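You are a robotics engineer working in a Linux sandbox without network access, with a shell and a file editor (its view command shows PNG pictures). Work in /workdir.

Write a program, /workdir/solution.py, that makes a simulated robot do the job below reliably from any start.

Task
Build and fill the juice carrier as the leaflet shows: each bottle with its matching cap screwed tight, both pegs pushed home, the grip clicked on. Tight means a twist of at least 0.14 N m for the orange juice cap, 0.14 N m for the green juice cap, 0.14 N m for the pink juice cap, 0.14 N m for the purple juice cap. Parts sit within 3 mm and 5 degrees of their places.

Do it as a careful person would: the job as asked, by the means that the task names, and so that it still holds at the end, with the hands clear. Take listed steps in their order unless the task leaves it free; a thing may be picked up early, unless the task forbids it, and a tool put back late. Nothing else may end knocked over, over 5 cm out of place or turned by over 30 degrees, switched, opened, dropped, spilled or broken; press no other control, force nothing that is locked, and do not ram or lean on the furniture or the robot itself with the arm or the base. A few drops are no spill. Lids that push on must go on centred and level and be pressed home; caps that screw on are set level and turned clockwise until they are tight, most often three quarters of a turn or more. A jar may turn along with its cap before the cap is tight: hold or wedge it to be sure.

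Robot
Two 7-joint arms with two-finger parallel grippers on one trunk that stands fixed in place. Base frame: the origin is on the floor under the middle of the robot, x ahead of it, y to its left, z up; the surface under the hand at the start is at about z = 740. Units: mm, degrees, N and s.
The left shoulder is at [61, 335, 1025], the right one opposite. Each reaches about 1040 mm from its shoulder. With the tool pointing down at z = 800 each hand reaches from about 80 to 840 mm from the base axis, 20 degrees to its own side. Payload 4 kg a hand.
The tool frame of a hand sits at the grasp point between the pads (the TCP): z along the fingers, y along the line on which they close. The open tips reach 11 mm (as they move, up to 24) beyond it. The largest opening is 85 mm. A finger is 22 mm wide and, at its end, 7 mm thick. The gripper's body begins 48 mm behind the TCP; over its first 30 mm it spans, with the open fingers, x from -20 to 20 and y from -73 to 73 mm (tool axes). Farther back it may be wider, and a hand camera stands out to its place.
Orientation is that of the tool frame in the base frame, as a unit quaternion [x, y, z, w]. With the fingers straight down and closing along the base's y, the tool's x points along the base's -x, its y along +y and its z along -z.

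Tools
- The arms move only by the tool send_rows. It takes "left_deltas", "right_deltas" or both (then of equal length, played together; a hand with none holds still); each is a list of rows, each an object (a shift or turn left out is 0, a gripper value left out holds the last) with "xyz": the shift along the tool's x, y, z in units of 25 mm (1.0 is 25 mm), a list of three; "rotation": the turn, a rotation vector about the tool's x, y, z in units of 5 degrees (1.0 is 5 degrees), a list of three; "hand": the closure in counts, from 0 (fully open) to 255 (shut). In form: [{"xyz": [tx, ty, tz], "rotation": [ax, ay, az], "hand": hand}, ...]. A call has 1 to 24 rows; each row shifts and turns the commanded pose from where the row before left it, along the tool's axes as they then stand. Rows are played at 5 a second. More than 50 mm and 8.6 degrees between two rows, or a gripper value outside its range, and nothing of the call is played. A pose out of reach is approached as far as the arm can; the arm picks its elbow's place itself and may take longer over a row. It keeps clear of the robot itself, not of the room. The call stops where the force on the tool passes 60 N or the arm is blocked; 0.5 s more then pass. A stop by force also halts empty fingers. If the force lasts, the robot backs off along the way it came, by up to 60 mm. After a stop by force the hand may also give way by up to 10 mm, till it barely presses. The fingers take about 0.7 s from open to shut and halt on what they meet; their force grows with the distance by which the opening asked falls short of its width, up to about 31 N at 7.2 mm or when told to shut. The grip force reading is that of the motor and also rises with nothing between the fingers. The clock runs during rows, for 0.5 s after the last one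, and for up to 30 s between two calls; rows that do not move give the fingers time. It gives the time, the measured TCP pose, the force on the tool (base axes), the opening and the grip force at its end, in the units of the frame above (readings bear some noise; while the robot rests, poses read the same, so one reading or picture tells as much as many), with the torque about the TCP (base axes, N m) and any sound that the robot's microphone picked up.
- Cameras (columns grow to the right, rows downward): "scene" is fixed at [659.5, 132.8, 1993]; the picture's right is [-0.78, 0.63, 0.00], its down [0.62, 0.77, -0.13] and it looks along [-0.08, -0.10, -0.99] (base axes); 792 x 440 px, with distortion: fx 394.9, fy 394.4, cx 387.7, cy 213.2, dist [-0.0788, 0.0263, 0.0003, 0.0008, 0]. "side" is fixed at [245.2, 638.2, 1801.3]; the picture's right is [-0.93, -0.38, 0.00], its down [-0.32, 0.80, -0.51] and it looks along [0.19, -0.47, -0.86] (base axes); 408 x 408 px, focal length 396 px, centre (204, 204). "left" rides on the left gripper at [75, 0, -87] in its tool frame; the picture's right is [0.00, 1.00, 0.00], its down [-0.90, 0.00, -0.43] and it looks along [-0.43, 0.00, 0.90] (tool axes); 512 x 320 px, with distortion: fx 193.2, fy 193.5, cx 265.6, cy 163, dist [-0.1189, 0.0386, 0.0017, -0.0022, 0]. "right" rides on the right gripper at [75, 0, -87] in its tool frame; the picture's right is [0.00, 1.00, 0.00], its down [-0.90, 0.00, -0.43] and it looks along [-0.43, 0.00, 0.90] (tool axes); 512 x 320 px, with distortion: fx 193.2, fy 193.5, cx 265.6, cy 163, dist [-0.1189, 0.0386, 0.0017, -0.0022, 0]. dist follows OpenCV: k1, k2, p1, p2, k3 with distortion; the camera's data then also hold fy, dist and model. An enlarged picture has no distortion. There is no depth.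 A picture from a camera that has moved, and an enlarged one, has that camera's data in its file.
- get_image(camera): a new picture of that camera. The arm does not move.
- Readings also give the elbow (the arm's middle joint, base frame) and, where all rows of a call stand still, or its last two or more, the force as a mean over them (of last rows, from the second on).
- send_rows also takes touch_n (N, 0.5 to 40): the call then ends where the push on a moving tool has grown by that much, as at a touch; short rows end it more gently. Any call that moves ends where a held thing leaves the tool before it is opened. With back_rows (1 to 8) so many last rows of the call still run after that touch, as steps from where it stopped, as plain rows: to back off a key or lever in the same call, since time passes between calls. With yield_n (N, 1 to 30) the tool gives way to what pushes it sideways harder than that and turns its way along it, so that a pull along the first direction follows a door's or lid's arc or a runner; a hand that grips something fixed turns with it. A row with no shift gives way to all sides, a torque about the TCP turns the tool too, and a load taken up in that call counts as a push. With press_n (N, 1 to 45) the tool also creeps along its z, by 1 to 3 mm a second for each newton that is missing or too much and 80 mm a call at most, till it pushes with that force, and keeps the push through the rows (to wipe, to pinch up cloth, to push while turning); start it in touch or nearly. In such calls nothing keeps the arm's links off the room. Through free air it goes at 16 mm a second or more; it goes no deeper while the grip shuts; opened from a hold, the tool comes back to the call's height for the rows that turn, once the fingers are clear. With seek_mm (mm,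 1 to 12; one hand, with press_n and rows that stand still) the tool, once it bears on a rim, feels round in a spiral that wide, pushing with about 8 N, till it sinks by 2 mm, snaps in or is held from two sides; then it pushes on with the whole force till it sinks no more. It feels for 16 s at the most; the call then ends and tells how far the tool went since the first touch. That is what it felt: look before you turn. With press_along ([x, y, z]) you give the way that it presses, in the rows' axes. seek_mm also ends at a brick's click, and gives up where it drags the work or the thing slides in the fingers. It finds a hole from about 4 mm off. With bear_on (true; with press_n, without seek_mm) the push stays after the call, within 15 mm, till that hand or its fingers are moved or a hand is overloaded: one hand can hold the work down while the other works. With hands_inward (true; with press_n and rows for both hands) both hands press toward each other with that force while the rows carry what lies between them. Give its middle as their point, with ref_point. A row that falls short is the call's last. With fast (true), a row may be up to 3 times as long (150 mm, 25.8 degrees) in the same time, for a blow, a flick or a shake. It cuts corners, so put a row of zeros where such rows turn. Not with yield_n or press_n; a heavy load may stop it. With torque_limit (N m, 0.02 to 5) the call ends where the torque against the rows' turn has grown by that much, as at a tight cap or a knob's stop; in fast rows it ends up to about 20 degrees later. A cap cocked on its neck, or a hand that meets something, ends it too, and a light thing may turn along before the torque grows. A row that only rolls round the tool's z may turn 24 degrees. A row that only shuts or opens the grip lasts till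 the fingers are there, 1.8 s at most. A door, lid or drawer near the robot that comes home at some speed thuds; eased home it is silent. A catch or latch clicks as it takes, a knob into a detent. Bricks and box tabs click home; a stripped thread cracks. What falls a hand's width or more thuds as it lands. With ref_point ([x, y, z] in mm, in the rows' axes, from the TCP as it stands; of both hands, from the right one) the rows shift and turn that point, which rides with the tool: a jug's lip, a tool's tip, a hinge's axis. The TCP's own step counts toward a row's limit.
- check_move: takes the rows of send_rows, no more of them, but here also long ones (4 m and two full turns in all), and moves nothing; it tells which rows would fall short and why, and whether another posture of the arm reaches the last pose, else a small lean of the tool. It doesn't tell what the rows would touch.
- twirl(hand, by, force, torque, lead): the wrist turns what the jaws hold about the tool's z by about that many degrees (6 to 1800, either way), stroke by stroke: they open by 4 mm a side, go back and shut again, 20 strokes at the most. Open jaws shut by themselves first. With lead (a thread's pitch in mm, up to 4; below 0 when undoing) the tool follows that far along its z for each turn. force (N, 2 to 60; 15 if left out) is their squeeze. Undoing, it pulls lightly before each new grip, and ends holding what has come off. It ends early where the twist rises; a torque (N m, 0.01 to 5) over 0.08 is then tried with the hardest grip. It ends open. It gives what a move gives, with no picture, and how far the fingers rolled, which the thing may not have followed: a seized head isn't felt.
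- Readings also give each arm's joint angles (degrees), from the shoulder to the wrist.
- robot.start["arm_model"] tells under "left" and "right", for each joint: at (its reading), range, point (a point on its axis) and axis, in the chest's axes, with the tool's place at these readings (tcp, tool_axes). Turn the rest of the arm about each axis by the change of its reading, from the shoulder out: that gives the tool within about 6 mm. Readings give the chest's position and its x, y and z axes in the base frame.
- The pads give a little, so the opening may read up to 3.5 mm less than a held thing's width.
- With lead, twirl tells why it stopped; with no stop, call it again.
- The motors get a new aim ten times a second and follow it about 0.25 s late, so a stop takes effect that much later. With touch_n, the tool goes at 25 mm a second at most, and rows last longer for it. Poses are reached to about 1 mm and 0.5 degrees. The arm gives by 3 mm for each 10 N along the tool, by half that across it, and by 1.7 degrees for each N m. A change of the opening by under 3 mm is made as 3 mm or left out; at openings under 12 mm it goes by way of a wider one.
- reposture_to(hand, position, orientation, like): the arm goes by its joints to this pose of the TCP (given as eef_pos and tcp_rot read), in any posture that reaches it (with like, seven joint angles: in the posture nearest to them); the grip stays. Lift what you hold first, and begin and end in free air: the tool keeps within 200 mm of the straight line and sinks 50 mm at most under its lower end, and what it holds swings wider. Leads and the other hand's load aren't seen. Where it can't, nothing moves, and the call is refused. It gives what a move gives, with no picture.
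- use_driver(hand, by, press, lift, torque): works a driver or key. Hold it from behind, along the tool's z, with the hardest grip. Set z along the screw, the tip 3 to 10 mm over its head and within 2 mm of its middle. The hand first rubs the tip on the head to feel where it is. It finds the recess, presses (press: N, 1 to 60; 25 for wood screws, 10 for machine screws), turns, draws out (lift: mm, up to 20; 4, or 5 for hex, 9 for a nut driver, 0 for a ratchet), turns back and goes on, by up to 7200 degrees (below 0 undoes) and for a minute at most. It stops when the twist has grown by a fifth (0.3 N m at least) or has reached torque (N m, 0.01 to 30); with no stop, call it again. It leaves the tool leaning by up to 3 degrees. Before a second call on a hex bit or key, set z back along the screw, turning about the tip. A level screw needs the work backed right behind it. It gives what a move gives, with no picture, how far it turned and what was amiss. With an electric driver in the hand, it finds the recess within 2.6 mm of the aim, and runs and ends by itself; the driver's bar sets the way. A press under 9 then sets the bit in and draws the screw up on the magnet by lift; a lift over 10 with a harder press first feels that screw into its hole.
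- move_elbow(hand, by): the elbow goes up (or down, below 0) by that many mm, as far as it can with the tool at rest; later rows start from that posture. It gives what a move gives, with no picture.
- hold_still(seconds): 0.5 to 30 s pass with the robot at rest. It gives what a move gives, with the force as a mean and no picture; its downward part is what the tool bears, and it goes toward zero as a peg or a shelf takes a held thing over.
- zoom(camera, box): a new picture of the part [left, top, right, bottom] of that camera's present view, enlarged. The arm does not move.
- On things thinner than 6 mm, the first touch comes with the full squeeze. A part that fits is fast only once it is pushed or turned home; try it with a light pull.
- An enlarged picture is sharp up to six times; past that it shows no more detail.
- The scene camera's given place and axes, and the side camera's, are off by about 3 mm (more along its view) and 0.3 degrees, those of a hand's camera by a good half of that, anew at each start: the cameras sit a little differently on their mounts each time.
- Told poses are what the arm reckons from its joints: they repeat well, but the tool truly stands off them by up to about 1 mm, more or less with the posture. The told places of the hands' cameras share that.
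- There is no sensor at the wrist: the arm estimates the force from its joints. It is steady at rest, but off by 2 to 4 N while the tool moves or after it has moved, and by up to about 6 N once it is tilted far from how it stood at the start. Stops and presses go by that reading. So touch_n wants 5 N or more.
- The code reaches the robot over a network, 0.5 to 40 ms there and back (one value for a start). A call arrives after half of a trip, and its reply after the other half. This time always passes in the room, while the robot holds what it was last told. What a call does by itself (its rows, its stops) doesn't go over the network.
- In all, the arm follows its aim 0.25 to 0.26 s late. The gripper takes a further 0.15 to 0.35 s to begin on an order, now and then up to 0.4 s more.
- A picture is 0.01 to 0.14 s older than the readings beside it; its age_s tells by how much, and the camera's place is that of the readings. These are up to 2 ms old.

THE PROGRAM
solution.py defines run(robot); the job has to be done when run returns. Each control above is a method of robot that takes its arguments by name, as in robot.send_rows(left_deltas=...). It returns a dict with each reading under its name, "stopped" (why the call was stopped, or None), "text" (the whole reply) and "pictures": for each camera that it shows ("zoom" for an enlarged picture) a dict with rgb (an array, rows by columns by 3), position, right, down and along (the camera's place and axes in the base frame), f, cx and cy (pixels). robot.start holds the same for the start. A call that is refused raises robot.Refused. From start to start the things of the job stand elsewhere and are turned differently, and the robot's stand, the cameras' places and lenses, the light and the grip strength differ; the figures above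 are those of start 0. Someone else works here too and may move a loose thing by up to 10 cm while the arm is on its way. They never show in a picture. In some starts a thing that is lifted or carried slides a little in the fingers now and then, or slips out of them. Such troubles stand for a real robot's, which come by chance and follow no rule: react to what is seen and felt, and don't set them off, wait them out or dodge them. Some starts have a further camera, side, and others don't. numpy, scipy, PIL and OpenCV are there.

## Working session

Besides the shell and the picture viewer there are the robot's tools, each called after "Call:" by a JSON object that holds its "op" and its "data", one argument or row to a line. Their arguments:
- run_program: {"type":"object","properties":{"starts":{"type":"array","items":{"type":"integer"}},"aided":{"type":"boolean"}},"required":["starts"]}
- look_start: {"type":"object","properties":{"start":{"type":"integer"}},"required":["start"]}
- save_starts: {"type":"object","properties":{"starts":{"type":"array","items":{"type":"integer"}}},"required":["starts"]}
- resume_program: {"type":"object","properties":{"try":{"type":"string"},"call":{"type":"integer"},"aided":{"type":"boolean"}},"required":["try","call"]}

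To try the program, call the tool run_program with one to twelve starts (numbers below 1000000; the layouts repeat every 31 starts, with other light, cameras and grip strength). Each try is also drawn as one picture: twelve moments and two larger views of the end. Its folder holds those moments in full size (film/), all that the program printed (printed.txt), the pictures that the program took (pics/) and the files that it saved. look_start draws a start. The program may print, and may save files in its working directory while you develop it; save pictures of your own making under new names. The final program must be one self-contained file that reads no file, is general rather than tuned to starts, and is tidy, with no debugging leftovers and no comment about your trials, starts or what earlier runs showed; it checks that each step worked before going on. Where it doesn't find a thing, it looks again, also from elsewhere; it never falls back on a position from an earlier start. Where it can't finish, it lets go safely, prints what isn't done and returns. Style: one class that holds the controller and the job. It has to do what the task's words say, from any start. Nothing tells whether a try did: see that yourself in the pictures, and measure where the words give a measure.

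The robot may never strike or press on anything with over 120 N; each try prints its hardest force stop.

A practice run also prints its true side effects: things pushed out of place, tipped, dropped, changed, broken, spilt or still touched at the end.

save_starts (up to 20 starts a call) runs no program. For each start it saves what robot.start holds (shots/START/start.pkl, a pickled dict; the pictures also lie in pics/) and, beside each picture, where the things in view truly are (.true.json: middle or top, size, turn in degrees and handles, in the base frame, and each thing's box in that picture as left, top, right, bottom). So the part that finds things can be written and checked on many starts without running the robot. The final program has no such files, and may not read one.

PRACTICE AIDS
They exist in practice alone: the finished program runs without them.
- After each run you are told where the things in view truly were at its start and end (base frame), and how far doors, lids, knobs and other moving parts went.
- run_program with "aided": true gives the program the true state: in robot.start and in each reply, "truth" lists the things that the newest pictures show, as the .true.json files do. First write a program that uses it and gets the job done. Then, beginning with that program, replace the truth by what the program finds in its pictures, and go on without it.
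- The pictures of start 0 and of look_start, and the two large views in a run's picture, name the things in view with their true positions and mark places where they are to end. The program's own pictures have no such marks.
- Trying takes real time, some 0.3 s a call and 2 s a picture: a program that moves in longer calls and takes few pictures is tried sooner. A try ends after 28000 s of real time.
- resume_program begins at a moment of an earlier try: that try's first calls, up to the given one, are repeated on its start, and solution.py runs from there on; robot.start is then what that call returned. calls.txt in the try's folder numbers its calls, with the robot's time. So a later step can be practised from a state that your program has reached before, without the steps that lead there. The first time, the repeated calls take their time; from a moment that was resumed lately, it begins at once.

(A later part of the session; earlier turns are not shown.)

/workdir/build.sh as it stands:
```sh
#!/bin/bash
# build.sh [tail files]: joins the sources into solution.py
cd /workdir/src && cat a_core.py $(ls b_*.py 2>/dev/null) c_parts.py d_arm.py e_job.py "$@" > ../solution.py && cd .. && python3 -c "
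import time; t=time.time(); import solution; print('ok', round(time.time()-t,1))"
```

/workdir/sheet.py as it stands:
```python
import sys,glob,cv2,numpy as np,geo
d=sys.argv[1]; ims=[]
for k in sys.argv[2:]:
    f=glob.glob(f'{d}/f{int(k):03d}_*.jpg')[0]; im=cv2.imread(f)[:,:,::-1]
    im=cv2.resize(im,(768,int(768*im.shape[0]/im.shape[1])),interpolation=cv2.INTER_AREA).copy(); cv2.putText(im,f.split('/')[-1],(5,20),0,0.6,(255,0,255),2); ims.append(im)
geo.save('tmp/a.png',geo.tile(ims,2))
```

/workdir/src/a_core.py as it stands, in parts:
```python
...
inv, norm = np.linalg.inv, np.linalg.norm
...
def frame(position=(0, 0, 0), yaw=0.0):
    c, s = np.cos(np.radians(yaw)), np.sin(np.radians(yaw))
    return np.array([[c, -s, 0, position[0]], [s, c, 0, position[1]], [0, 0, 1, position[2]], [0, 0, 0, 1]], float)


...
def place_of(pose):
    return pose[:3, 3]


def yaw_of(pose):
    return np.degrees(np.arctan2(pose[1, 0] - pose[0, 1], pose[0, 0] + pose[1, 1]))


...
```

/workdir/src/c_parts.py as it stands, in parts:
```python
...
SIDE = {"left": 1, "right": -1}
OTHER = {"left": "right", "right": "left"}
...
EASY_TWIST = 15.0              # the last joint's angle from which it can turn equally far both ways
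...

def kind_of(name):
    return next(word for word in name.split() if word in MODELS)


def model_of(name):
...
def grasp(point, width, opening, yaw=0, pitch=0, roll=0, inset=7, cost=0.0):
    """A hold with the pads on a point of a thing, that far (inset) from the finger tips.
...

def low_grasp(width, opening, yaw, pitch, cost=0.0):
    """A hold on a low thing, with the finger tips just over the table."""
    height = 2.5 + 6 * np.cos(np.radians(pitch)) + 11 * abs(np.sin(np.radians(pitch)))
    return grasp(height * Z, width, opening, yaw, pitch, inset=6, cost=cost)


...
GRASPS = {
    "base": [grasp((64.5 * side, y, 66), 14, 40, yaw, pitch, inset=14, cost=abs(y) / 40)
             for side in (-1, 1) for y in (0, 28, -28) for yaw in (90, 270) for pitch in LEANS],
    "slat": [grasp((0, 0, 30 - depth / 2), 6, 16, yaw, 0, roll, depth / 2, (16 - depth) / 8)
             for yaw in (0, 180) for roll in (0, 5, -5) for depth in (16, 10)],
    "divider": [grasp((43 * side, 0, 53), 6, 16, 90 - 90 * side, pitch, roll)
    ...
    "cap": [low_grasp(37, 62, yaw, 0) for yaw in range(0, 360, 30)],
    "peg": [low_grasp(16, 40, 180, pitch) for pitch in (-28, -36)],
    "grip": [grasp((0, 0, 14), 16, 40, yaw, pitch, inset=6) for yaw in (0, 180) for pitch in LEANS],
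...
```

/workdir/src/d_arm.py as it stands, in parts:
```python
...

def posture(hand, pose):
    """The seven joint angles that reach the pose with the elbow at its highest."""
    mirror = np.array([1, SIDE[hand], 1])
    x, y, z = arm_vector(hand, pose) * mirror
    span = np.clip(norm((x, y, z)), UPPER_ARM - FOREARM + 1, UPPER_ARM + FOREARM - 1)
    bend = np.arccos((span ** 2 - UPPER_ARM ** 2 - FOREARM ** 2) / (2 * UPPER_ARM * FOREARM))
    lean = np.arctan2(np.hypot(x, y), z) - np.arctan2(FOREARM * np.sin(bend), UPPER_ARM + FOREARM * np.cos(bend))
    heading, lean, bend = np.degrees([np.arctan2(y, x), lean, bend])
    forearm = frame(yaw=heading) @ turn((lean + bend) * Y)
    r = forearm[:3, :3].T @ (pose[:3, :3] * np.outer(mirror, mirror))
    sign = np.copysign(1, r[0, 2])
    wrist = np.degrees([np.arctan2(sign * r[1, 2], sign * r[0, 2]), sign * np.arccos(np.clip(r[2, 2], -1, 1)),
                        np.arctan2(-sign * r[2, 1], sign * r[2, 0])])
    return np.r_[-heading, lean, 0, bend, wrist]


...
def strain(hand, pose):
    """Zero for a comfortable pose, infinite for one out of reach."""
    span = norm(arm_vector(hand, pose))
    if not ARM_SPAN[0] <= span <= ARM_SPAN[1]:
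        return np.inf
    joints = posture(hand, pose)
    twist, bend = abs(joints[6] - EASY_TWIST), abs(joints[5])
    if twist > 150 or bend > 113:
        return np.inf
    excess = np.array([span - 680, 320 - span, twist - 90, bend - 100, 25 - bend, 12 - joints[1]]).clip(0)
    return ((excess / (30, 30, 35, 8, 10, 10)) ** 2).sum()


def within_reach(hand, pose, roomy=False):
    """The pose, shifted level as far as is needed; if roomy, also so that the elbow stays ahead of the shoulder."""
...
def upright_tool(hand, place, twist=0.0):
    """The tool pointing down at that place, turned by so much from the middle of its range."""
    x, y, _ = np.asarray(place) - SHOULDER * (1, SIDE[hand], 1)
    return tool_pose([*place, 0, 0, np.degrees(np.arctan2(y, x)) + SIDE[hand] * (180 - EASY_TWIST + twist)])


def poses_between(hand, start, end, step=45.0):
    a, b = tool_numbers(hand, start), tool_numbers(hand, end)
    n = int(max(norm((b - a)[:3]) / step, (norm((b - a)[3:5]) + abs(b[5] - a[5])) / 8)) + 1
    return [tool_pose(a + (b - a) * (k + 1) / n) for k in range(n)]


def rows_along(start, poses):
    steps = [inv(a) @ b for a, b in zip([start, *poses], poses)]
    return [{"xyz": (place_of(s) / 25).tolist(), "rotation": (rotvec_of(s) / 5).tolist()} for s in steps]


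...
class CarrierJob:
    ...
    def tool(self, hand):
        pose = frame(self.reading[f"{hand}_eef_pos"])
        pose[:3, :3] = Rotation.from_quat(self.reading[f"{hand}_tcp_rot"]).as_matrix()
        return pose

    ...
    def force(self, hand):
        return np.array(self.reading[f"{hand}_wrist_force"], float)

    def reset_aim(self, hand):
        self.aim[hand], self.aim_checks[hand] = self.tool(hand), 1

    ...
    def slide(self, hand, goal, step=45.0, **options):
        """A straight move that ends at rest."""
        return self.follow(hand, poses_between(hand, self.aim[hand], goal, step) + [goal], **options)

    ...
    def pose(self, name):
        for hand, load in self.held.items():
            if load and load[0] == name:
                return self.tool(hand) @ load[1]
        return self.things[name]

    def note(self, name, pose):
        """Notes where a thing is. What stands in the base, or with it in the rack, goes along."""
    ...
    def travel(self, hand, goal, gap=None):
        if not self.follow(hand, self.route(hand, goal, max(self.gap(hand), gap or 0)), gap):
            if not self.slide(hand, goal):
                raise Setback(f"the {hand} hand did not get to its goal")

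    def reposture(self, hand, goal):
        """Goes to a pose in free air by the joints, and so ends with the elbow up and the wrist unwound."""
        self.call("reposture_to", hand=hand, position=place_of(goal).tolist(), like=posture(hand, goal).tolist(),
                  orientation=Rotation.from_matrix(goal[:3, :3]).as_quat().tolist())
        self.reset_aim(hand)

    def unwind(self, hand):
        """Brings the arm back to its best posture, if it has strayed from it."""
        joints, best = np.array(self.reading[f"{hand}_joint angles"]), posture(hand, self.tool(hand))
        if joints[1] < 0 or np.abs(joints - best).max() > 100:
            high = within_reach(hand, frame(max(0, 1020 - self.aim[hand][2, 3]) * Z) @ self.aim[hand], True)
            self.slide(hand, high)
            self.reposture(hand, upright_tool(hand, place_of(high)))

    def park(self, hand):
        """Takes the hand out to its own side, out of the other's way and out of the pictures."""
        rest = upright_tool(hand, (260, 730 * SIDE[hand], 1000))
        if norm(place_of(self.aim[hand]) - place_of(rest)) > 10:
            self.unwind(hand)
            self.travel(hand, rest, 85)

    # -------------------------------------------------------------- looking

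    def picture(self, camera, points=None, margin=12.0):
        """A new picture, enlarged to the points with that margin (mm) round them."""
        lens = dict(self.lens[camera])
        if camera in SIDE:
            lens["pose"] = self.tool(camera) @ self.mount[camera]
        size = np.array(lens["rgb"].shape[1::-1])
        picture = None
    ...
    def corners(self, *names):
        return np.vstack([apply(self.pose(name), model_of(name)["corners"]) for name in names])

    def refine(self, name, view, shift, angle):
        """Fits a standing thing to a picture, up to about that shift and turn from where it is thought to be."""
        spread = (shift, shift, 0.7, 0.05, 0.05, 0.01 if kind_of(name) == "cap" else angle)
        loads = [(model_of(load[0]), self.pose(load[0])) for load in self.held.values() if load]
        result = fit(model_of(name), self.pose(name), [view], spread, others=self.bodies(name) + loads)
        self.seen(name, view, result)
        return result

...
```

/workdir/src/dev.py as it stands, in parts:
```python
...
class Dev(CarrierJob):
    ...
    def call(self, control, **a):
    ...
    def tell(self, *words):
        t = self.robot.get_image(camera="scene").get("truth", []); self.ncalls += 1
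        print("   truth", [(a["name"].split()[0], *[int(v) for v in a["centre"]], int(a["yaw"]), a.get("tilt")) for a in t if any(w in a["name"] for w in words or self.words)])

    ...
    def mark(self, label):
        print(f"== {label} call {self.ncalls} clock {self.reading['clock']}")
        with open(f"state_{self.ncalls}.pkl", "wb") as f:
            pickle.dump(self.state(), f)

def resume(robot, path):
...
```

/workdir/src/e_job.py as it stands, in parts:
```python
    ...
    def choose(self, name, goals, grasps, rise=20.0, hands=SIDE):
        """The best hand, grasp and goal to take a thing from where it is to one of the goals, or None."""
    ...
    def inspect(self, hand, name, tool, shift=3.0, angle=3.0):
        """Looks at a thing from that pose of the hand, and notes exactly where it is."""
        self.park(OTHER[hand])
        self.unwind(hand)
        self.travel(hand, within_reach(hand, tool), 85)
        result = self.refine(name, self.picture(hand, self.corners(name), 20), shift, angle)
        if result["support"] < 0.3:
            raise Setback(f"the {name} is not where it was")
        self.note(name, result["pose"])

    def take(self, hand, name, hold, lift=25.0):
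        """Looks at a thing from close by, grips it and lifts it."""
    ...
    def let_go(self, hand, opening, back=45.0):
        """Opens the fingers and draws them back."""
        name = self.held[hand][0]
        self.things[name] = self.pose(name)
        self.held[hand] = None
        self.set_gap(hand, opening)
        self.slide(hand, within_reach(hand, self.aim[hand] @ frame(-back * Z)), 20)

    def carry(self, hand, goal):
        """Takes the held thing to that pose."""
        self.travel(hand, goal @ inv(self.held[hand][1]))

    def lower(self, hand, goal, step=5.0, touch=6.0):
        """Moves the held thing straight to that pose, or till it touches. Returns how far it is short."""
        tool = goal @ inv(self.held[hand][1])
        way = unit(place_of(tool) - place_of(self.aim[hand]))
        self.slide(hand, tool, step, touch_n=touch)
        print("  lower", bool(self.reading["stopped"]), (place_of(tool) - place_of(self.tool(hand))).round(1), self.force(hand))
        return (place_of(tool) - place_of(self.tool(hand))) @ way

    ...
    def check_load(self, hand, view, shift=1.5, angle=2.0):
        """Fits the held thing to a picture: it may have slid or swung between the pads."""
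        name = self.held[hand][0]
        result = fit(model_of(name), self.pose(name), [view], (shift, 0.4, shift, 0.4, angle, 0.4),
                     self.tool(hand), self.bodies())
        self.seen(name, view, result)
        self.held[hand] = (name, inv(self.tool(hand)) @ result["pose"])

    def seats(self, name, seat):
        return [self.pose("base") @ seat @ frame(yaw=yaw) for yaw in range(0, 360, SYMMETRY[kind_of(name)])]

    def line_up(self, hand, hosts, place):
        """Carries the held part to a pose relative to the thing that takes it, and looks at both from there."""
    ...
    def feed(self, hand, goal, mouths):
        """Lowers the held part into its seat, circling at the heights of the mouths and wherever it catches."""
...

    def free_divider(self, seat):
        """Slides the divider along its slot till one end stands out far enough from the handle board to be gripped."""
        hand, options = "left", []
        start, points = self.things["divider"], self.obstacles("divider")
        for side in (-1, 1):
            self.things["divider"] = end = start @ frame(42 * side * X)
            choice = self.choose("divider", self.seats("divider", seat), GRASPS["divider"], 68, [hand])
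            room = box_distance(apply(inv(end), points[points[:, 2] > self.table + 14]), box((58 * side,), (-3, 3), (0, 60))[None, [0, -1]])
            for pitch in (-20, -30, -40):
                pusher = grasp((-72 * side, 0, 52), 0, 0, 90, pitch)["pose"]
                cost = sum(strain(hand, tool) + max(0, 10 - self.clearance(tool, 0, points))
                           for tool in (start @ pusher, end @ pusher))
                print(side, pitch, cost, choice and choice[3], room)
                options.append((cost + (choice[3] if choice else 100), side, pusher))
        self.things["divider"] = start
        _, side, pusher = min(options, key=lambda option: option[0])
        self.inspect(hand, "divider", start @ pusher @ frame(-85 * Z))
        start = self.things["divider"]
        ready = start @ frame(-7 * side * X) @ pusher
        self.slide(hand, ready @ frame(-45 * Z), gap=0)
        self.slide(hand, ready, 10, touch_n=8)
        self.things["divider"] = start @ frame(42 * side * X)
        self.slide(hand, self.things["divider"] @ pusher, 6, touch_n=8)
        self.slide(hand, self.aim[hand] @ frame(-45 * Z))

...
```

Call:
{"op": "resume_program", "data": {
  "try": "021_start0",
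  "call": 232,
  "aided": true
}}

```text
start 0: the program ran to its end; ended at 715 s after 53 calls; force stops 0; side effects: none; picture: runs/023_start0/film.png
truly, at the start (base frame, mm): carrier base middle [422.0, -170.0, 779.0], turned -35.0 degrees; plain slat middle [633.0, 298.0, 767.0], turned -101.0 degrees; green slat middle [598.0, 304.0, 767.0], turned -101.0 degrees; plain slat middle [702.0, 284.0, 767.0], turned -101.0 degrees; green slat middle [667.0, 291.0, 767.0], turned -101.0 degrees; cross divider middle [736.0, 278.0, 782.0], turned -101.0 degrees; handle board middle [775.0, 270.0, 844.0], turned -101.0 degrees; locking peg middle [556.0, 567.0, 748.0], turned 132.0 degrees; locking peg middle [511.0, 270.0, 748.0], turned -5.0 degrees; mango juice bottle middle [533.0, 94.0, 799.0], turned -21.0 degrees; lime juice bottle middle [693.0, 60.0, 799.0], turned -17.0 degrees; guava juice bottle middle [769.0, -467.0, 799.0], turned 80.0 degrees; grape juice bottle middle [690.0, -120.0, 799.0], turned 160.0 degrees; orange juice cap middle [571.0, -277.0, 747.0], turned -49.0 degrees; green juice cap middle [694.0, -192.0, 747.0], turned 100.0 degrees; pink juice cap middle [697.0, -333.0, 747.0], turned 83.0 degrees
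truly, at the end (base frame, mm): carrier base middle [437.0, -59.0, 779.0], turned 72.0 degrees; plain slat middle [377.0, -39.0, 767.0], turned -108.0 degrees; green slat middle [377.0, -40.0, 797.0], turned -108.0 degrees; plain slat middle [496.0, -78.0, 767.0], turned -108.0 degrees; green slat middle [496.0, -78.0, 797.0], turned -108.0 degrees; cross divider middle [437.0, -58.0, 782.0], turned 162.0 degrees; handle board middle [776.0, 269.0, 844.0], turned -101.0 degrees; locking peg middle [556.0, 567.0, 748.0], turned 132.0 degrees; locking peg middle [511.0, 270.0, 748.0], turned -5.0 degrees; mango juice bottle middle [458.0, -99.0, 811.0], turned 72.0 degrees; lime juice bottle middle [480.0, -39.0, 811.0], turned 72.0 degrees; guava juice bottle middle [414.0, -18.0, 811.0], turned 72.0 degrees; grape juice bottle middle [395.0, -79.0, 811.0], turned 160.0 degrees; orange juice cap middle [458.0, -99.0, 865.0], turned 12.0 degrees; green juice cap middle [480.0, -39.0, 865.0], turned -169.0 degrees; pink juice cap middle [414.0, -18.0, 865.0], turned 102.0 degrees
0.2  0.5] [ 0.2 -0.1 -0.3]
lifted green cap 36.9 [-0.1  0.2 -2.1]
  f056 base: sup 0.79/183 at [441.2 -62.  740.5] yaw 79.2 d [-0.4 -0.1  0.2] [-0.  -0.  -0.2]
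  f057 green bottle: sup 0.75/79 at [477.7 -36.8 752.6] yaw 79.1 d [-0.4  2.   0.1] [-0.   0.  -0.1]
  f058 green cap: sup 0.68/66 at [510.4 -62.5 883.9] yaw -70.7 d [ 0.8  0.6 -0.6] [ 0.2 -0.3 -0. ]
  ease True [ 0.5 -0.5 -0.8] [ 0.2  0.6 -6.9]
   [250] stopped in row 5 (right hand): the force on the tool changed by as much as was asked; the commanded pose now l [] 
  lower True [-0.8 -0.1 -7.1] [ 0.4 -0.9  0.4]
cap at [  0.2  -0.8 110.1] 4.120540420223257
the twist at the wrist rose to the torque asked for 433.0 54.7
cap at [  1.6  -0.8 105.5]
   truth [('carrier', 438, -58, 779, 75, 0), ('lime', 479, -37, 811, 70, 0), ('green', 479, -37, 865, -170, 0)]
   truth [('carrier', 438, -58, 779, 75, 0), ('lime', 480, -37, 811, 67, 0), ('green', 480, -37, 865, -174, 0)]
   truth [('carrier', 438, -58, 779, 75, 0), ('lime', 481, -36, 811, 74, 0), ('green', 481, -36, 865, -167, 0)]
  f059 base: sup 0.71/231 at [439.3 -59.2 740.4] yaw 74.8 d [ 2.4  2.4 -0.1] [-0.  -0.  -4.4]
== green call 261 clock 644.3
  f060 pink cap: sup 0.97/77 at [ 697.  -333.2  740.5] yaw 83.0 d [-0.2 -0.1  0.5] [-0.  0.  0.]
gripped pink cap 36.9 [ 0.  -1.3  0.4] [ 0.1 -0.2  0.9]
lifted pink cap 36.9 [-0.2 -0.8 -1.9]
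  f061 base: sup 0.73/196 at [438.4 -58.3 740.5] yaw 74.9 d [0.6 1.1 0.1] [0.  0.  0.1]
  f062 pink bottle: sup 0.52/86 at [414.3 -17.4 752.5] yaw 74.7 d [1.2 0.8 0.1] [-0.   0.  -0.2]
  f063 pink cap: sup 0.82/66 at [443.5 -48.  884.1] yaw -165.2 d [ 0.2 -0.3 -0.5] [ 0.1  0.1 -0. ]
  ease True [-0.1  0.5 -3. ] [ 0.   0.8 -9. ]
   [273] stopped in row 4 (right hand): the force on the tool changed by as much as was asked; the commanded pose now l [] 
  lower True [ 0.2  0.  -7.9] [-0.5  0.2 -0.3]
cap at [-1.000e-01  1.000e-01  1.109e+02] 4.9113027820957855
the twist at the wrist rose to the torque asked for 442.0 54.7
cap at [ -0.8   0.6 106. ]
   truth [('carrier', 437, -59, 779, 72, 0), ('guava', 413, -18, 811, 68, 0), ('pink', 413, -18, 865, 98, 0)]
   truth [('carrier', 437, -59, 779, 72, 0), ('guava', 414, -18, 811, 64, 0), ('pink', 414, -18, 865, 95, 0)]
   truth [('carrier', 437, -59, 779, 72, 0), ('guava', 414, -18, 811, 72, 0), ('pink', 414, -18, 865, 102, 0)]
  f064 base: sup 0.80/251 at [437.7 -59.5 740.4] yaw 72.1 d [-1.3  0.3 -0.1] [-0.   0.  -2.7]
== pink call 284 clock 709.6
== parked call 285 clock 715.2
```

```bash
cd /workdir && python3 - <<'EOF'
s=open('src/d_arm.py').read()
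s=s.replace('''def posture(hand, pose):''','''def is_level(pose):
    return pose[2, 2] > -0.3


def posture(hand, pose):''')
s=s.replace("    sign = np.copysign(1, r[0, 2])\n","    sign = -1 if is_level(pose) else 1\n")
s=s.replace('''    twist, bend = abs(joints[6] - EASY_TWIST), abs(joints[5])
    if twist > 150 or bend > 113:
        return np.inf
    excess = np.array([span - 680, 320 - span, twist - 90, bend - 100, 25 - bend, 12 - joints[1]]).clip(0)
    return ((excess / (30, 30, 35, 8, 10, 10)) ** 2).sum()
''','''    swing, bend, twist = np.abs(joints[4:] - (0, 0, EASY_TWIST))
    if swing > 135 or bend > 113 or twist > 150:
        return np.inf
    excess = np.array([span - 680, 320 - span, 12 - joints[1], swing - 90, bend - 100, 25 - bend, twist - 90])
    return ((excess.clip(0) / (30, 30, 10, 20, 8, 10, 35)) ** 2).sum()
''')
a=s.index("    def unwind("); b=s.index("    # -------------------------------------------------------------- looking")
s=s[:a]+'''    def prepare(self, hand, goal):
        """Brings the arm into a posture from which plain moves lead to the goal."""
        def raised(pose):
            return within_reach(hand, frame((1090 - pose[2, 3]) * Z) @ pose, True)

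        joints, best = np.array(self.reading[f"{hand}_joint angles"]), posture(hand, self.tool(hand))
        if joints[1] < 0 or np.abs(joints - best).max() > 100 or is_level(self.aim[hand]):
            self.slide(hand, raised(self.aim[hand]))
            self.reposture(hand, raised(upright_tool(hand, place_of(self.aim[hand]))))
        if is_level(goal):
            self.travel(hand, raised(upright_tool(hand, place_of(goal) - 100 * goal[:3, 2])))
            self.reposture(hand, raised(goal))

    def reach(self, hand, goal):
        """Takes the empty hand to a pose, with the other one out of the way."""
        self.park(OTHER[hand])
        self.prepare(hand, goal)
        self.travel(hand, within_reach(hand, goal), 85)

    def park(self, hand):
        """Takes the hand out to its own side, out of the other's way and out of the pictures."""
        rest = upright_tool(hand, (260, 730 * SIDE[hand], 1000))
        if norm(place_of(self.aim[hand]) - place_of(rest)) > 10:
            self.prepare(hand, rest)
            self.travel(hand, rest, 85)

'''+s[b:]
open('src/d_arm.py','w').write(s)
s=open('src/e_job.py').read()
s=s.replace('''        self.park(OTHER[hand])
        self.unwind(hand)
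        self.travel(hand, within_reach(hand, tool), 85)''','''        self.reach(hand, tool)''')
open('src/e_job.py','w').write(s)
EOF
cat > src/x.py <<'EOF'

def run(robot):
    j = resume(robot, "/workdir/runs/023_start0/state_285.pkl")
    j.words = ("base", "handle")
    j.inspect("left", "base", upright_tool("left", place_of(j.pose("base")) + 200 * Z))
    name, seat, mouths = "handle", frame((0, 0, 12)), (66, 30, 8)
    hand, hold, goal, cost = j.choose(name, j.seats(name, seat), GRASPS["handle"], 74, ["left"])
    print(cost, posture(hand, j.pose(name) @ hold["pick"]).round(), posture(hand, goal @ hold["pose"]).round())
    seat = inv(j.pose("base")) @ goal
    j.take(hand, name, hold, 30)
    j.tell(); j.mark("taken")
    above = frame(74 * Z) @ seat
    j.line_up(hand, ["base"], frame(60 * Z) @ above)
    print(j.reading["left_joint angles"])
    j.carry(hand, j.pose("base") @ above)
    j.tell(); print(place_of(j.pose(name)).round(1), yaw_of(j.pose(name)))
    j.mark("above")
    print(j.feed(hand, j.pose("base") @ seat, mouths))
    j.tell(); j.mark("fed")
EOF
./build.sh dev.py x.py
```

```text
ok 1.4
```

Call:
{"op": "resume_program", "data": {
  "try": "023_start0",
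  "call": 285,
  "aided": true
}}

```text
start 0: the program ran to its end; ended at 764 s after 25 calls; force stops 0; side effects: cr handle is still touched; picture: runs/024_start0/film.png
truly, at the start (base frame, mm): carrier base middle [422.0, -170.0, 779.0], turned -35.0 degrees; plain slat middle [633.0, 298.0, 767.0], turned -101.0 degrees; green slat middle [598.0, 304.0, 767.0], turned -101.0 degrees; plain slat middle [702.0, 284.0, 767.0], turned -101.0 degrees; green slat middle [667.0, 291.0, 767.0], turned -101.0 degrees; cross divider middle [736.0, 278.0, 782.0], turned -101.0 degrees; handle board middle [775.0, 270.0, 844.0], turned -101.0 degrees; locking peg middle [556.0, 567.0, 748.0], turned 132.0 degrees; locking peg middle [511.0, 270.0, 748.0], turned -5.0 degrees; mango juice bottle middle [533.0, 94.0, 799.0], turned -21.0 degrees; lime juice bottle middle [693.0, 60.0, 799.0], turned -17.0 degrees; guava juice bottle middle [769.0, -467.0, 799.0], turned 80.0 degrees; grape juice bottle middle [690.0, -120.0, 799.0], turned 160.0 degrees; orange juice cap middle [571.0, -277.0, 747.0], turned -49.0 degrees; green juice cap middle [694.0, -192.0, 747.0], turned 100.0 degrees; pink juice cap middle [697.0, -333.0, 747.0], turned 83.0 degrees
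truly, at the end (base frame, mm): carrier base middle [437.0, -59.0, 779.0], turned 72.0 degrees; plain slat middle [377.0, -40.0, 767.0], turned -108.0 degrees; green slat middle [377.0, -40.0, 797.0], turned -108.0 degrees; plain slat middle [496.0, -78.0, 767.0], turned -108.0 degrees; green slat middle [496.0, -78.0, 797.0], turned -108.0 degrees; cross divider middle [437.0, -59.0, 782.0], turned 162.0 degrees; handle board middle [436.0, -59.0, 845.0], turned -108.0 degrees; locking peg middle [556.0, 567.0, 748.0], turned 132.0 degrees; locking peg middle [511.0, 270.0, 748.0], turned -5.0 degrees; mango juice bottle middle [458.0, -99.0, 811.0], turned 72.0 degrees; lime juice bottle middle [480.0, -39.0, 811.0], turned 72.0 degrees; guava juice bottle middle [414.0, -18.0, 811.0], turned 72.0 degrees; grape juice bottle middle [395.0, -79.0, 811.0], turned 160.0 degrees; orange juice cap middle [458.0, -99.0, 865.0], turned 12.0 degrees; green juice cap middle [480.0, -39.0, 865.0], turned -169.0 degrees; pink juice cap middle [414.0, -18.0, 865.0], turned 102.0 degrees
  f065 base: sup 0.76/243 at [437.2 -59.4 740.1] yaw 71.8 d [-0.1  0.6 -0.3] [-0.   0.  -0.3]
0.9022609557125074 [ -0.  59.   0. 114.  13. -83.  89.] [ 77.  60.   0. 132. -59. -96.  80.]
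   reposture left [ -4.  31.   0. 130.  17. -72.  85.] [-3.8, 30.3, 1.1, 130.0, 17.5, -71.0, 83.5] None []
  f066 handle: sup 0.82/293 at [777.3 269.8 752.5] yaw -102.0 d [-0.   0.6  0.6] [-0.   0.   0.1]
gripped handle 20.1 [-1.5 -0.2  5.1] [-0.5  0.7  0.2]
lifted handle 20.1 [-0.2 -1.   3.2]
   truth [('carrier', 437, -59, 779, 72, 0), ('handle', 776, 270, 875, -101, 0)]
== taken call 296 clock 741.2
  f067 base: sup 0.00/0 at [437.2 -59.4 740.1] yaw 71.8 d [0. 0. 0.] [-0. -0. -0.]
  f068 handle: sup 0.67/229 at [436.9 -58.5 885.4] yaw -107.6 d [0.  0.2 0.1] [ 0.1 -0.2  0.4]
[56.9, 38.5, -26.2, 134.3, -57.2, -98.4, 106.9]
   truth [('carrier', 437, -59, 779, 72, 0), ('handle', 437, -60, 918, -108, 0)]
[437.9 -59.1 825.3] -108.17335188627231
== above call 300 clock 747.3
  ease True [-0.3  0.   4.4] [-0.2  0.  -6.8]
  lower False [-0.4 -0.1 -0.2] [-0.1 -0.3  4.9]
  ease True [-1.4 -2.   5.3] [ 0.   0.1 -7.2]
  lower False [-0.  -0.1 -0.1] [-1.  -0.1  4.2]
  ease True [-0.9 -0.4  5. ] [ 0.  -0.3 -6.8]
  lower False [-0.  -0.4 -0.9] [-1.3 -0.3  7.3]
True
   truth [('carrier', 437, -59, 779, 72, 0), ('handle', 436, -59, 845, -108, 0)]
== fed call 310 clock 764.1
```

```bash
cd /workdir && python3 - <<'EOF'
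s=open('src/c_parts.py').read()
s=s.replace('''def low_grasp(width, opening, yaw, pitch, cost=0.0):''','''def low_grasp(width, opening, yaw, pitch, x=0.0, cost=0.0):''').replace("return grasp(height * Z, width, opening, yaw, pitch, inset=6, cost=cost)","return grasp((x, 0, height), width, opening, yaw, pitch, inset=6, cost=cost)")
s=s.replace('"peg": [low_grasp(16, 40, 180, pitch) for pitch in (-28, -36)]','"peg": [low_grasp(16, 40, 180, pitch, 5) for pitch in (-28, -36)]')
open('src/c_parts.py','w').write(s)
EOF
cat > src/x.py <<'EOF'

def run(robot):
    j = resume(robot, "/workdir/runs/024_start0/state_310.pkl")
    j.words = ("base", "handle", "peg")
    j.let_go("left", 28, 45)
    j.things["handle"] = j.pose("base") @ frame(12 * Z); j.built.append("handle")
    j.tell(); j.mark("handle")
    j.words = ("base", "peg")
    name, seat = "peg 2", frame((80.25, 0, 52.3))
    seats = [j.pose("base") @ frame(yaw=a) @ seat @ frame(6 * X) for a in (0, 180)]
    hand, hold, goal, cost = j.choose(name, seats, GRASPS["peg"], 20, ["left"])
    print(cost, place_of(goal), posture(hand, j.pose(name) @ hold["pick"]).round(), posture(hand, goal @ hold["pose"]).round())
    seat = inv(j.pose("base")) @ goal @ frame(-6 * X)
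    j.take(hand, name, hold, 30)
    j.tell(); j.mark("taken")
    j.line_up(hand, ["base"], seat @ frame((45, 0, -12)))
    j.line_up(hand, ["base"], seat @ frame((30, 0, 0)))
    j.mark("before hole")
    goal = j.pose("base") @ seat
    for d in (22, 18, 15, 12, 10, 8, 6, 4, 2):
        j.slide(hand, goal @ frame(d * X) @ inv(j.held[hand][1]), 2)
        print(d, j.force(hand), place_of(inv(goal) @ j.pose(name)).round(1)); j.tell()
    view = j.picture(hand, j.corners(name, "base"), 3)
    j.refine("base", view, 3, 3)
    j.mark("in")
EOF
./build.sh dev.py x.py
```

```text
ok 1.7
```

Call:
{"op": "resume_program", "data": {
  "try": "024_start0",
  "call": 310,
  "aided": true
}}

```text
start 0: the program ran to its end; ended at 804 s after 35 calls; force stops 0; side effects: cr peg1 is still touched; picture: runs/025_start0/film.png
truly, at the start (base frame, mm): carrier base middle [422.0, -170.0, 779.0], turned -35.0 degrees; plain slat middle [633.0, 298.0, 767.0], turned -101.0 degrees; green slat middle [598.0, 304.0, 767.0], turned -101.0 degrees; plain slat middle [702.0, 284.0, 767.0], turned -101.0 degrees; green slat middle [667.0, 291.0, 767.0], turned -101.0 degrees; cross divider middle [736.0, 278.0, 782.0], turned -101.0 degrees; handle board middle [775.0, 270.0, 844.0], turned -101.0 degrees; locking peg middle [556.0, 567.0, 748.0], turned 132.0 degrees; locking peg middle [511.0, 270.0, 748.0], turned -5.0 degrees; mango juice bottle middle [533.0, 94.0, 799.0], turned -21.0 degrees; lime juice bottle middle [693.0, 60.0, 799.0], turned -17.0 degrees; guava juice bottle middle [769.0, -467.0, 799.0], turned 80.0 degrees; grape juice bottle middle [690.0, -120.0, 799.0], turned 160.0 degrees; orange juice cap middle [571.0, -277.0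, 747.0], turned -49.0 degrees; green juice cap middle [694.0, -192.0, 747.0], turned 100.0 degrees; pink juice cap middle [697.0, -333.0, 747.0], turned 83.0 degrees
truly, at the end (base frame, mm): carrier base middle [433.0, -70.0, 779.0], turned 72.0 degrees; plain slat middle [374.0, -50.0, 767.0], turned -108.0 degrees; green slat middle [374.0, -51.0, 797.0], turned -108.0 degrees; plain slat middle [493.0, -89.0, 767.0], turned -108.0 degrees; green slat middle [493.0, -89.0, 797.0], turned -108.0 degrees; cross divider middle [433.0, -69.0, 782.0], turned 162.0 degrees; handle board middle [434.0, -70.0, 844.0], turned -108.0 degrees; locking peg middle [556.0, 567.0, 748.0], turned 132.0 degrees; locking peg middle [460.0, 9.0, 800.0], turned 72.0 degrees; mango juice bottle middle [455.0, -110.0, 811.0], turned 71.0 degrees; lime juice bottle middle [476.0, -50.0, 811.0], turned 71.0 degrees; guava juice bottle middle [410.0, -29.0, 811.0], turned 71.0 degrees; grape juice bottle middle [391.0, -90.0, 811.0], turned 160.0 degrees; orange juice cap middle [455.0, -110.0, 865.0], turned 12.0 degrees; green juice cap middle [476.0, -50.0, 865.0], turned -169.0 degrees; pink juice cap middle [410.0, -29.0, 865.0], turned 102.0 degrees
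0), ('locking', 511, 270, 748, -5, 0)]
== handle call 313 clock 767.3
0.8711111111111112 [464.05248858  22.55924492 792.39677929] [ 7. 61.  0. 65. -1. 82. -2.] [ 20.  42.   0.  99. -41.  46. -61.]
   reposture left [50. 25.  0. 66.  0. 89. 15.] [49.4, 24.7, 0.8, 66.6, -0.2, 88.7, 15.8] None []
  f069 peg 2: sup 0.89/91 at [520.6 269.  739.6] yaw -5.2 d [-0.6 -0.1 -0.4] [-0.  -0.  -0.2]
gripped peg 2 16.0 [-0.6 -1.2 -0.6] [-0.   0.5 -0.1]
lifted peg 2 16.0 [-1.4 -0.5 -2. ]
   truth [('carrier', 437, -59, 779, 72, 0), ('locking', 556, 567, 748, 132, 0), ('locking', 510, 270, 777, -5, 0)]
== taken call 322 clock 788.8
  f070 base: sup 0.96/83 at [436.1 -59.9 740. ] yaw 71.7 d [-0.7  0.9 -0.2] [-0.   0.  -0.1]
  f071 peg 2: sup 0.86/37 at [477.   59.3 781.2] yaw 72.0 d [ 0.  -0.   0.8] [-0.  -0.6  0. ]
  f072 base: sup 0.98/103 at [435.9 -60.  739.9] yaw 71.8 d [-0.2  0.1 -0. ] [-0.  0.  0.]
  f073 peg 2: sup 0.78/37 at [470.8  45.1 792. ] yaw 72.0 d [0.4 0.  0.1] [ 0.  -0.5 -0. ]
== before hole call 326 clock 793.6
22 [-0.8  0.4  1.2] [22.1 -0.1 -0.1]
   truth [('carrier', 437, -59, 779, 72, 0), ('locking', 556, 567, 748, 132, 0), ('locking', 465, 28, 800, 72, 1)]
18 [0.2 1.9 2.1] [19.4 -0.1 -0.1]
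   truth [('carrier', 437, -59, 779, 72, 0), ('locking', 556, 567, 748, 132, 0), ('locking', 464, 25, 800, 72, 1)]
15 [0.2 3.3 1.5] [16.5 -0.6  0.2]
   truth [('carrier', 437, -59, 779, 72, 0), ('locking', 556, 567, 748, 132, 0), ('locking', 464, 22, 800, 72, 1)]
12 [0.3 3.7 1.3] [14.2 -0.7 -0.2]
   truth [('carrier', 437, -59, 779, 72, 0), ('locking', 556, 567, 748, 132, 0), ('locking', 463, 20, 800, 72, 1)]
10 [-0.2  4.1  1.1] [12.  -1.  -0.2]
   truth [('carrier', 436, -61, 779, 72, 0), ('locking', 556, 567, 748, 132, 0), ('locking', 463, 18, 800, 72, 1)]
8 [0.2 4.3 1. ] [10.2 -1.2  0.1]
   truth [('carrier', 436, -63, 779, 72, 0), ('locking', 556, 567, 748, 132, 0), ('locking', 462, 16, 800, 72, 1)]
6 [-0.5  2.7  0.8] [ 6.9 -1.2 -0.1]
   truth [('carrier', 435, -66, 779, 72, 0), ('locking', 556, 567, 748, 132, 0), ('locking', 461, 13, 800, 72, 1)]
4 [0.  3.8 1. ] [ 6.3 -1.  -0.1]
   truth [('carrier', 434, -67, 779, 72, 0), ('locking', 556, 567, 748, 132, 0), ('locking', 461, 12, 800, 72, 1)]
2 [-0.9  2.5  0.7] [ 3.2 -1.  -0.1]
   truth [('carrier', 433, -70, 779, 72, 0), ('locking', 556, 567, 748, 132, 0), ('locking', 460, 9, 800, 72, 1)]
  f074 base: sup 0.97/108 at [432.7 -70.7 740. ] yaw 71.6 d [-11.1  -0.3   0. ] [-0.  -0.  -0.1]
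== in call 345 clock 804.4
```

```bash
cd /workdir && python3 sheet.py runs/025_start0 69 70 73 74
```

```text
(no output)
```

View /workdir/tmp/a.png

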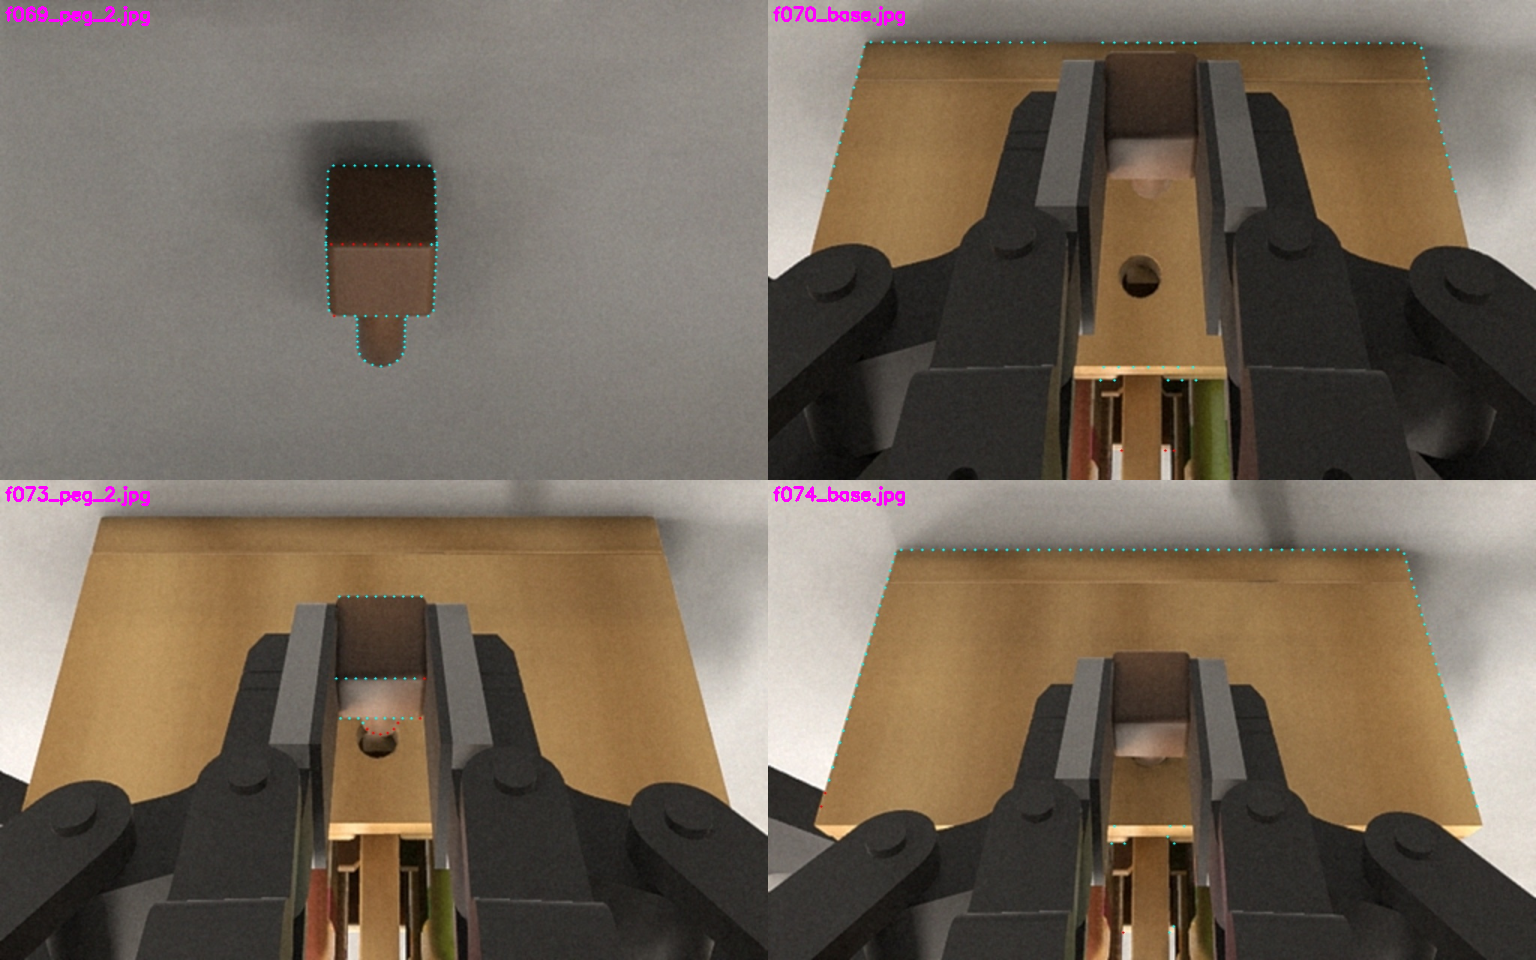

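```bash
cd /workdir && python3 - <<'EOF'
s=open('src/e_job.py').read()
a=s.index("    def free_divider")
s=s[:a]+'''    def start_peg(self, name, sides):
        seats = [self.pose("base") @ frame(yaw=side) @ frame(PEG_SEAT + 10 * X) for side in sides]
        hand, hold, goal, cost = self.choose(name, seats, GRASPS["peg"])
        print(cost, hand, place_of(goal), posture(hand, self.pose(name) @ hold["pick"]).round(), posture(hand, goal @ hold["pose"]).round())
        seat = inv(self.pose("base")) @ goal @ frame(-10 * X)
        self.take(hand, name, hold)
        self.line_up(hand, ["base"], seat @ frame(32 * X))
        self.slide(hand, self.pose("base") @ seat @ frame(24 * X) @ inv(self.held[hand][1]), 3)
        self.lower(hand, self.pose("base") @ seat @ frame(8 * X), 1.5, 15)
        view = self.picture(hand, self.corners(name, "base"), 3)
        self.note("base", self.refine("base", view, 3, 2)["pose"])
        self.check_load(hand, view)
        print("peg", place_of(inv(self.pose("base") @ seat) @ self.pose(name)).round(1))
        self.let_go(hand, 30)
        self.built.append(name)
        return hand

    def squeeze_pegs(self):
        base = self.pose("base")
        pushers, outward = {}, {}
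        for hand in SIDE:
            end = base @ frame(yaw=0 if base[1, 0] * SIDE[hand] > 0 else 180)
            outward[hand] = end[:3, 0]
            pushers[hand] = end @ frame((89, 0, 59)) @ grasp((0, 0, 0), 0, 0, 180, -25, inset=0)["pose"] @ frame(11 * X)
        for hand in SIDE:
            goal = frame(30 * outward[hand]) @ pushers[hand]
            self.prepare(hand, goal)
            self.travel(hand, goal @ frame(-60 * Z), 0)
            self.slide(hand, goal, 15)
            print(hand, posture(hand, goal).round(), self.reading[hand + "_joint angles"], self.force(hand))
        self.mark("ready")
        depth = 30
        for depth in (17, *np.arange(15, -12, -1.5)):
            rows = {}
            for hand in SIDE:
                goal = frame(depth * outward[hand]) @ pushers[hand]
                rows[f"{hand}_deltas"] = rows_along(self.aim[hand], poses_between(hand, self.aim[hand], goal, 4))
                self.aim[hand] = goal
            n = max(map(len, rows.values()))
            r = self.call("send_rows", **{k: v + [{}] * (n - len(v)) for k, v in rows.items()})
            left = [(place_of(self.tool(h)) - place_of(pushers[h])) @ outward[h] for h in SIDE]
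            push = [self.force(h) @ outward[h] for h in SIDE]
            print(depth, np.round(left, 1), np.round(push, 1), [round(self.tool(h)[2, 3] - pushers[h][2, 3], 1) for h in SIDE], [round(self.force(h)[2], 1) for h in SIDE])
            if r["stopped"] or max(push) > 46:
                break
        self.tell()
        for hand in SIDE:
            self.reset_aim(hand)

'''+s[a:]
open('src/e_job.py','w').write(s)
s=open('src/c_parts.py').read()
s=s.replace("\n\n\ndef kind_of","\nPEG_SEAT = np.array([80.25, 0, 52.3])\n\n\ndef kind_of")
open('src/c_parts.py','w').write(s)
EOF
cat > src/x.py <<'EOF'

def run(robot):
    j = resume(robot, "/workdir/runs/025_start0/state_345.pkl")
    j.words = ("base", "peg")
    view = j.picture("left", j.corners("peg 2", "base"), 3)
    j.note("base", j.refine("base", view, 5, 3)["pose"])
    j.let_go("left", 30); j.built.append("peg 2")
    j.tell()
    j.start_peg("peg 1", [180])
    j.tell(); j.mark("pegs started")
    j.squeeze_pegs()
EOF
./build.sh dev.py x.py
```

```text
ok 1.3
```

Call:
{"op": "resume_program", "data": {
  "try": "025_start0",
  "call": 345,
  "aided": true
}}

```text
start 0: the program ran to its end; ended at 870 s after 46 calls; force stops 0; side effects: cr peg0 is still touched; cr peg1 is still touched; picture: runs/026_start0/film.png
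truly, at the start (base frame, mm): carrier base middle [422.0, -170.0, 779.0], turned -35.0 degrees; plain slat middle [633.0, 298.0, 767.0], turned -101.0 degrees; green slat middle [598.0, 304.0, 767.0], turned -101.0 degrees; plain slat middle [702.0, 284.0, 767.0], turned -101.0 degrees; green slat middle [667.0, 291.0, 767.0], turned -101.0 degrees; cross divider middle [736.0, 278.0, 782.0], turned -101.0 degrees; handle board middle [775.0, 270.0, 844.0], turned -101.0 degrees; locking peg middle [556.0, 567.0, 748.0], turned 132.0 degrees; locking peg middle [511.0, 270.0, 748.0], turned -5.0 degrees; mango juice bottle middle [533.0, 94.0, 799.0], turned -21.0 degrees; lime juice bottle middle [693.0, 60.0, 799.0], turned -17.0 degrees; guava juice bottle middle [769.0, -467.0, 799.0], turned 80.0 degrees; grape juice bottle middle [690.0, -120.0, 799.0], turned 160.0 degrees; orange juice cap middle [571.0, -277.0, 747.0], turned -49.0 degrees; green juice cap middle [694.0, -192.0, 747.0], turned 100.0 degrees; pink juice cap middle [697.0, -333.0, 747.0], turned 83.0 degrees
truly, at the end (base frame, mm): carrier base middle [436.0, -63.0, 779.0], turned 72.0 degrees; plain slat middle [377.0, -43.0, 767.0], turned -108.0 degrees; green slat middle [377.0, -43.0, 797.0], turned -108.0 degrees; plain slat middle [496.0, -83.0, 767.0], turned -108.0 degrees; green slat middle [495.0, -82.0, 797.0], turned -109.0 degrees; cross divider middle [436.0, -62.0, 782.0], turned 162.0 degrees; handle board middle [436.0, -63.0, 844.0], turned -108.0 degrees; locking peg middle [415.0, -130.0, 800.0], turned -108.0 degrees; locking peg middle [458.0, 4.0, 800.0], turned 72.0 degrees; mango juice bottle middle [458.0, -103.0, 811.0], turned 71.0 degrees; lime juice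 bottle middle [479.0, -43.0, 811.0], turned 71.0 degrees; guava juice bottle middle [413.0, -22.0, 811.0], turned 71.0 degrees; grape juice bottle middle [394.0, -83.0, 811.0], turned 160.0 degrees; orange juice cap middle [458.0, -103.0, 865.0], turned 12.0 degrees; green juice cap middle [479.0, -43.0, 865.0], turned -169.0 degrees; pink juice cap middle [413.0, -22.0, 865.0], turned 102.0 degrees
. -0.  0.]
  f080 peg 1: sup 0.90/30 at [ 405.7 -154.6  791.5] yaw -108.6 d [ 0.3  0.  -0.2] [ 0.  -0.6  0. ]
peg [15.9  0.4 -0.5]
   truth [('carrier', 436, -63, 779, 72, 0), ('locking', 409, -145, 800, -108, 1), ('locking', 462, 16, 800, 72, 1)]
== pegs started call 365 clock 838.3
left [ 17.  42.   0.  98. -36.  46. -62.] [24.8, 42.2, 12.9, 99.0, -45.4, 51.1, -53.8] [-1.4 -0.8  1.3]
right [  3.  28.   0. 135. -74.  24. -42.] [22.0, 29.5, 26.7, 135.7, -78.6, 37.3, -34.9] [ 0.5 -1.6  2.3]
== ready call 371 clock 855.9
17 [16.9 17.2] [-0.5  1.9] [np.float64(-0.3), np.float64(-0.0)] [np.float64(1.5), np.float64(-0.1)]
15.0 [14.5 16.3] [-0.5  4.1] [np.float64(-0.7), np.float64(0.1)] [np.float64(1.4), np.float64(-0.1)]
13.5 [13.5 15.9] [-0.4  4.9] [np.float64(-0.7), np.float64(-0.4)] [np.float64(1.7), np.float64(0.3)]
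12.0 [13.3 14.5] [2.6 5.2] [np.float64(-0.6), np.float64(0.1)] [np.float64(1.5), np.float64(0.2)]
10.5 [13.  13.5] [4.1 5.9] [np.float64(-0.8), np.float64(-0.6)] [np.float64(1.4), np.float64(0.1)]
9.0 [11.9 12.1] [4.2 7.2] [np.float64(-0.3), np.float64(-0.3)] [np.float64(1.0), np.float64(0.4)]
7.5 [10.4 10.2] [4.  7.3] [np.float64(-0.7), np.float64(0.1)] [np.float64(1.2), np.float64(0.5)]
6.0 [9.3 9.4] [4.5 7.4] [np.float64(-0.9), np.float64(0.1)] [np.float64(1.2), np.float64(0.9)]
4.5 [7.  7.4] [4.9 8.2] [np.float64(-0.4), np.float64(-0.1)] [np.float64(1.3), np.float64(1.7)]
3.0 [5.  6.4] [4.7 7.7] [np.float64(-0.5), np.float64(0.1)] [np.float64(0.9), np.float64(1.7)]
1.5 [4.  4.5] [4.9 7.9] [np.float64(-0.9), np.float64(-0.1)] [np.float64(0.8), np.float64(1.2)]
0.0 [2.2 3.5] [4.3 8.5] [np.float64(-0.1), np.float64(0.1)] [np.float64(0.9), np.float64(1.5)]
-1.5 [1.4 1.9] [5.  8.1] [np.float64(-0.5), np.float64(0.3)] [np.float64(0.7), np.float64(1.5)]
-3.0 [0.3 0.1] [4.5 8.7] [np.float64(-0.2), np.float64(-0.3)] [np.float64(0.6), np.float64(1.1)]
-4.5 [ 0.2 -0.2] [7.7 9.9] [np.float64(-0.1), np.float64(0.3)] [np.float64(1.7), np.float64(2.0)]
-6.0 [ 0.1 -0.4] [ 8.9 12.3] [np.float64(-0.1), np.float64(0.4)] [np.float64(1.5), np.float64(3.3)]
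-7.5 [-0.1 -0.5] [11.2 15.9] [np.float64(-0.1), np.float64(0.5)] [np.float64(1.7), np.float64(1.6)]
-9.0 [ 0.  -0.9] [13.4 18.6] [np.float64(0.0), np.float64(0.5)] [np.float64(2.1), np.float64(4.9)]
-10.5 [ 0. -1.] [14.8 20.5] [np.float64(0.0), np.float64(0.6)] [np.float64(2.1), np.float64(3.6)]
   truth [('carrier', 436, -63, 779, 72, 0), ('locking', 415, -130, 800, -108, 0), ('locking', 458, 4, 800, 72, 0)]
```

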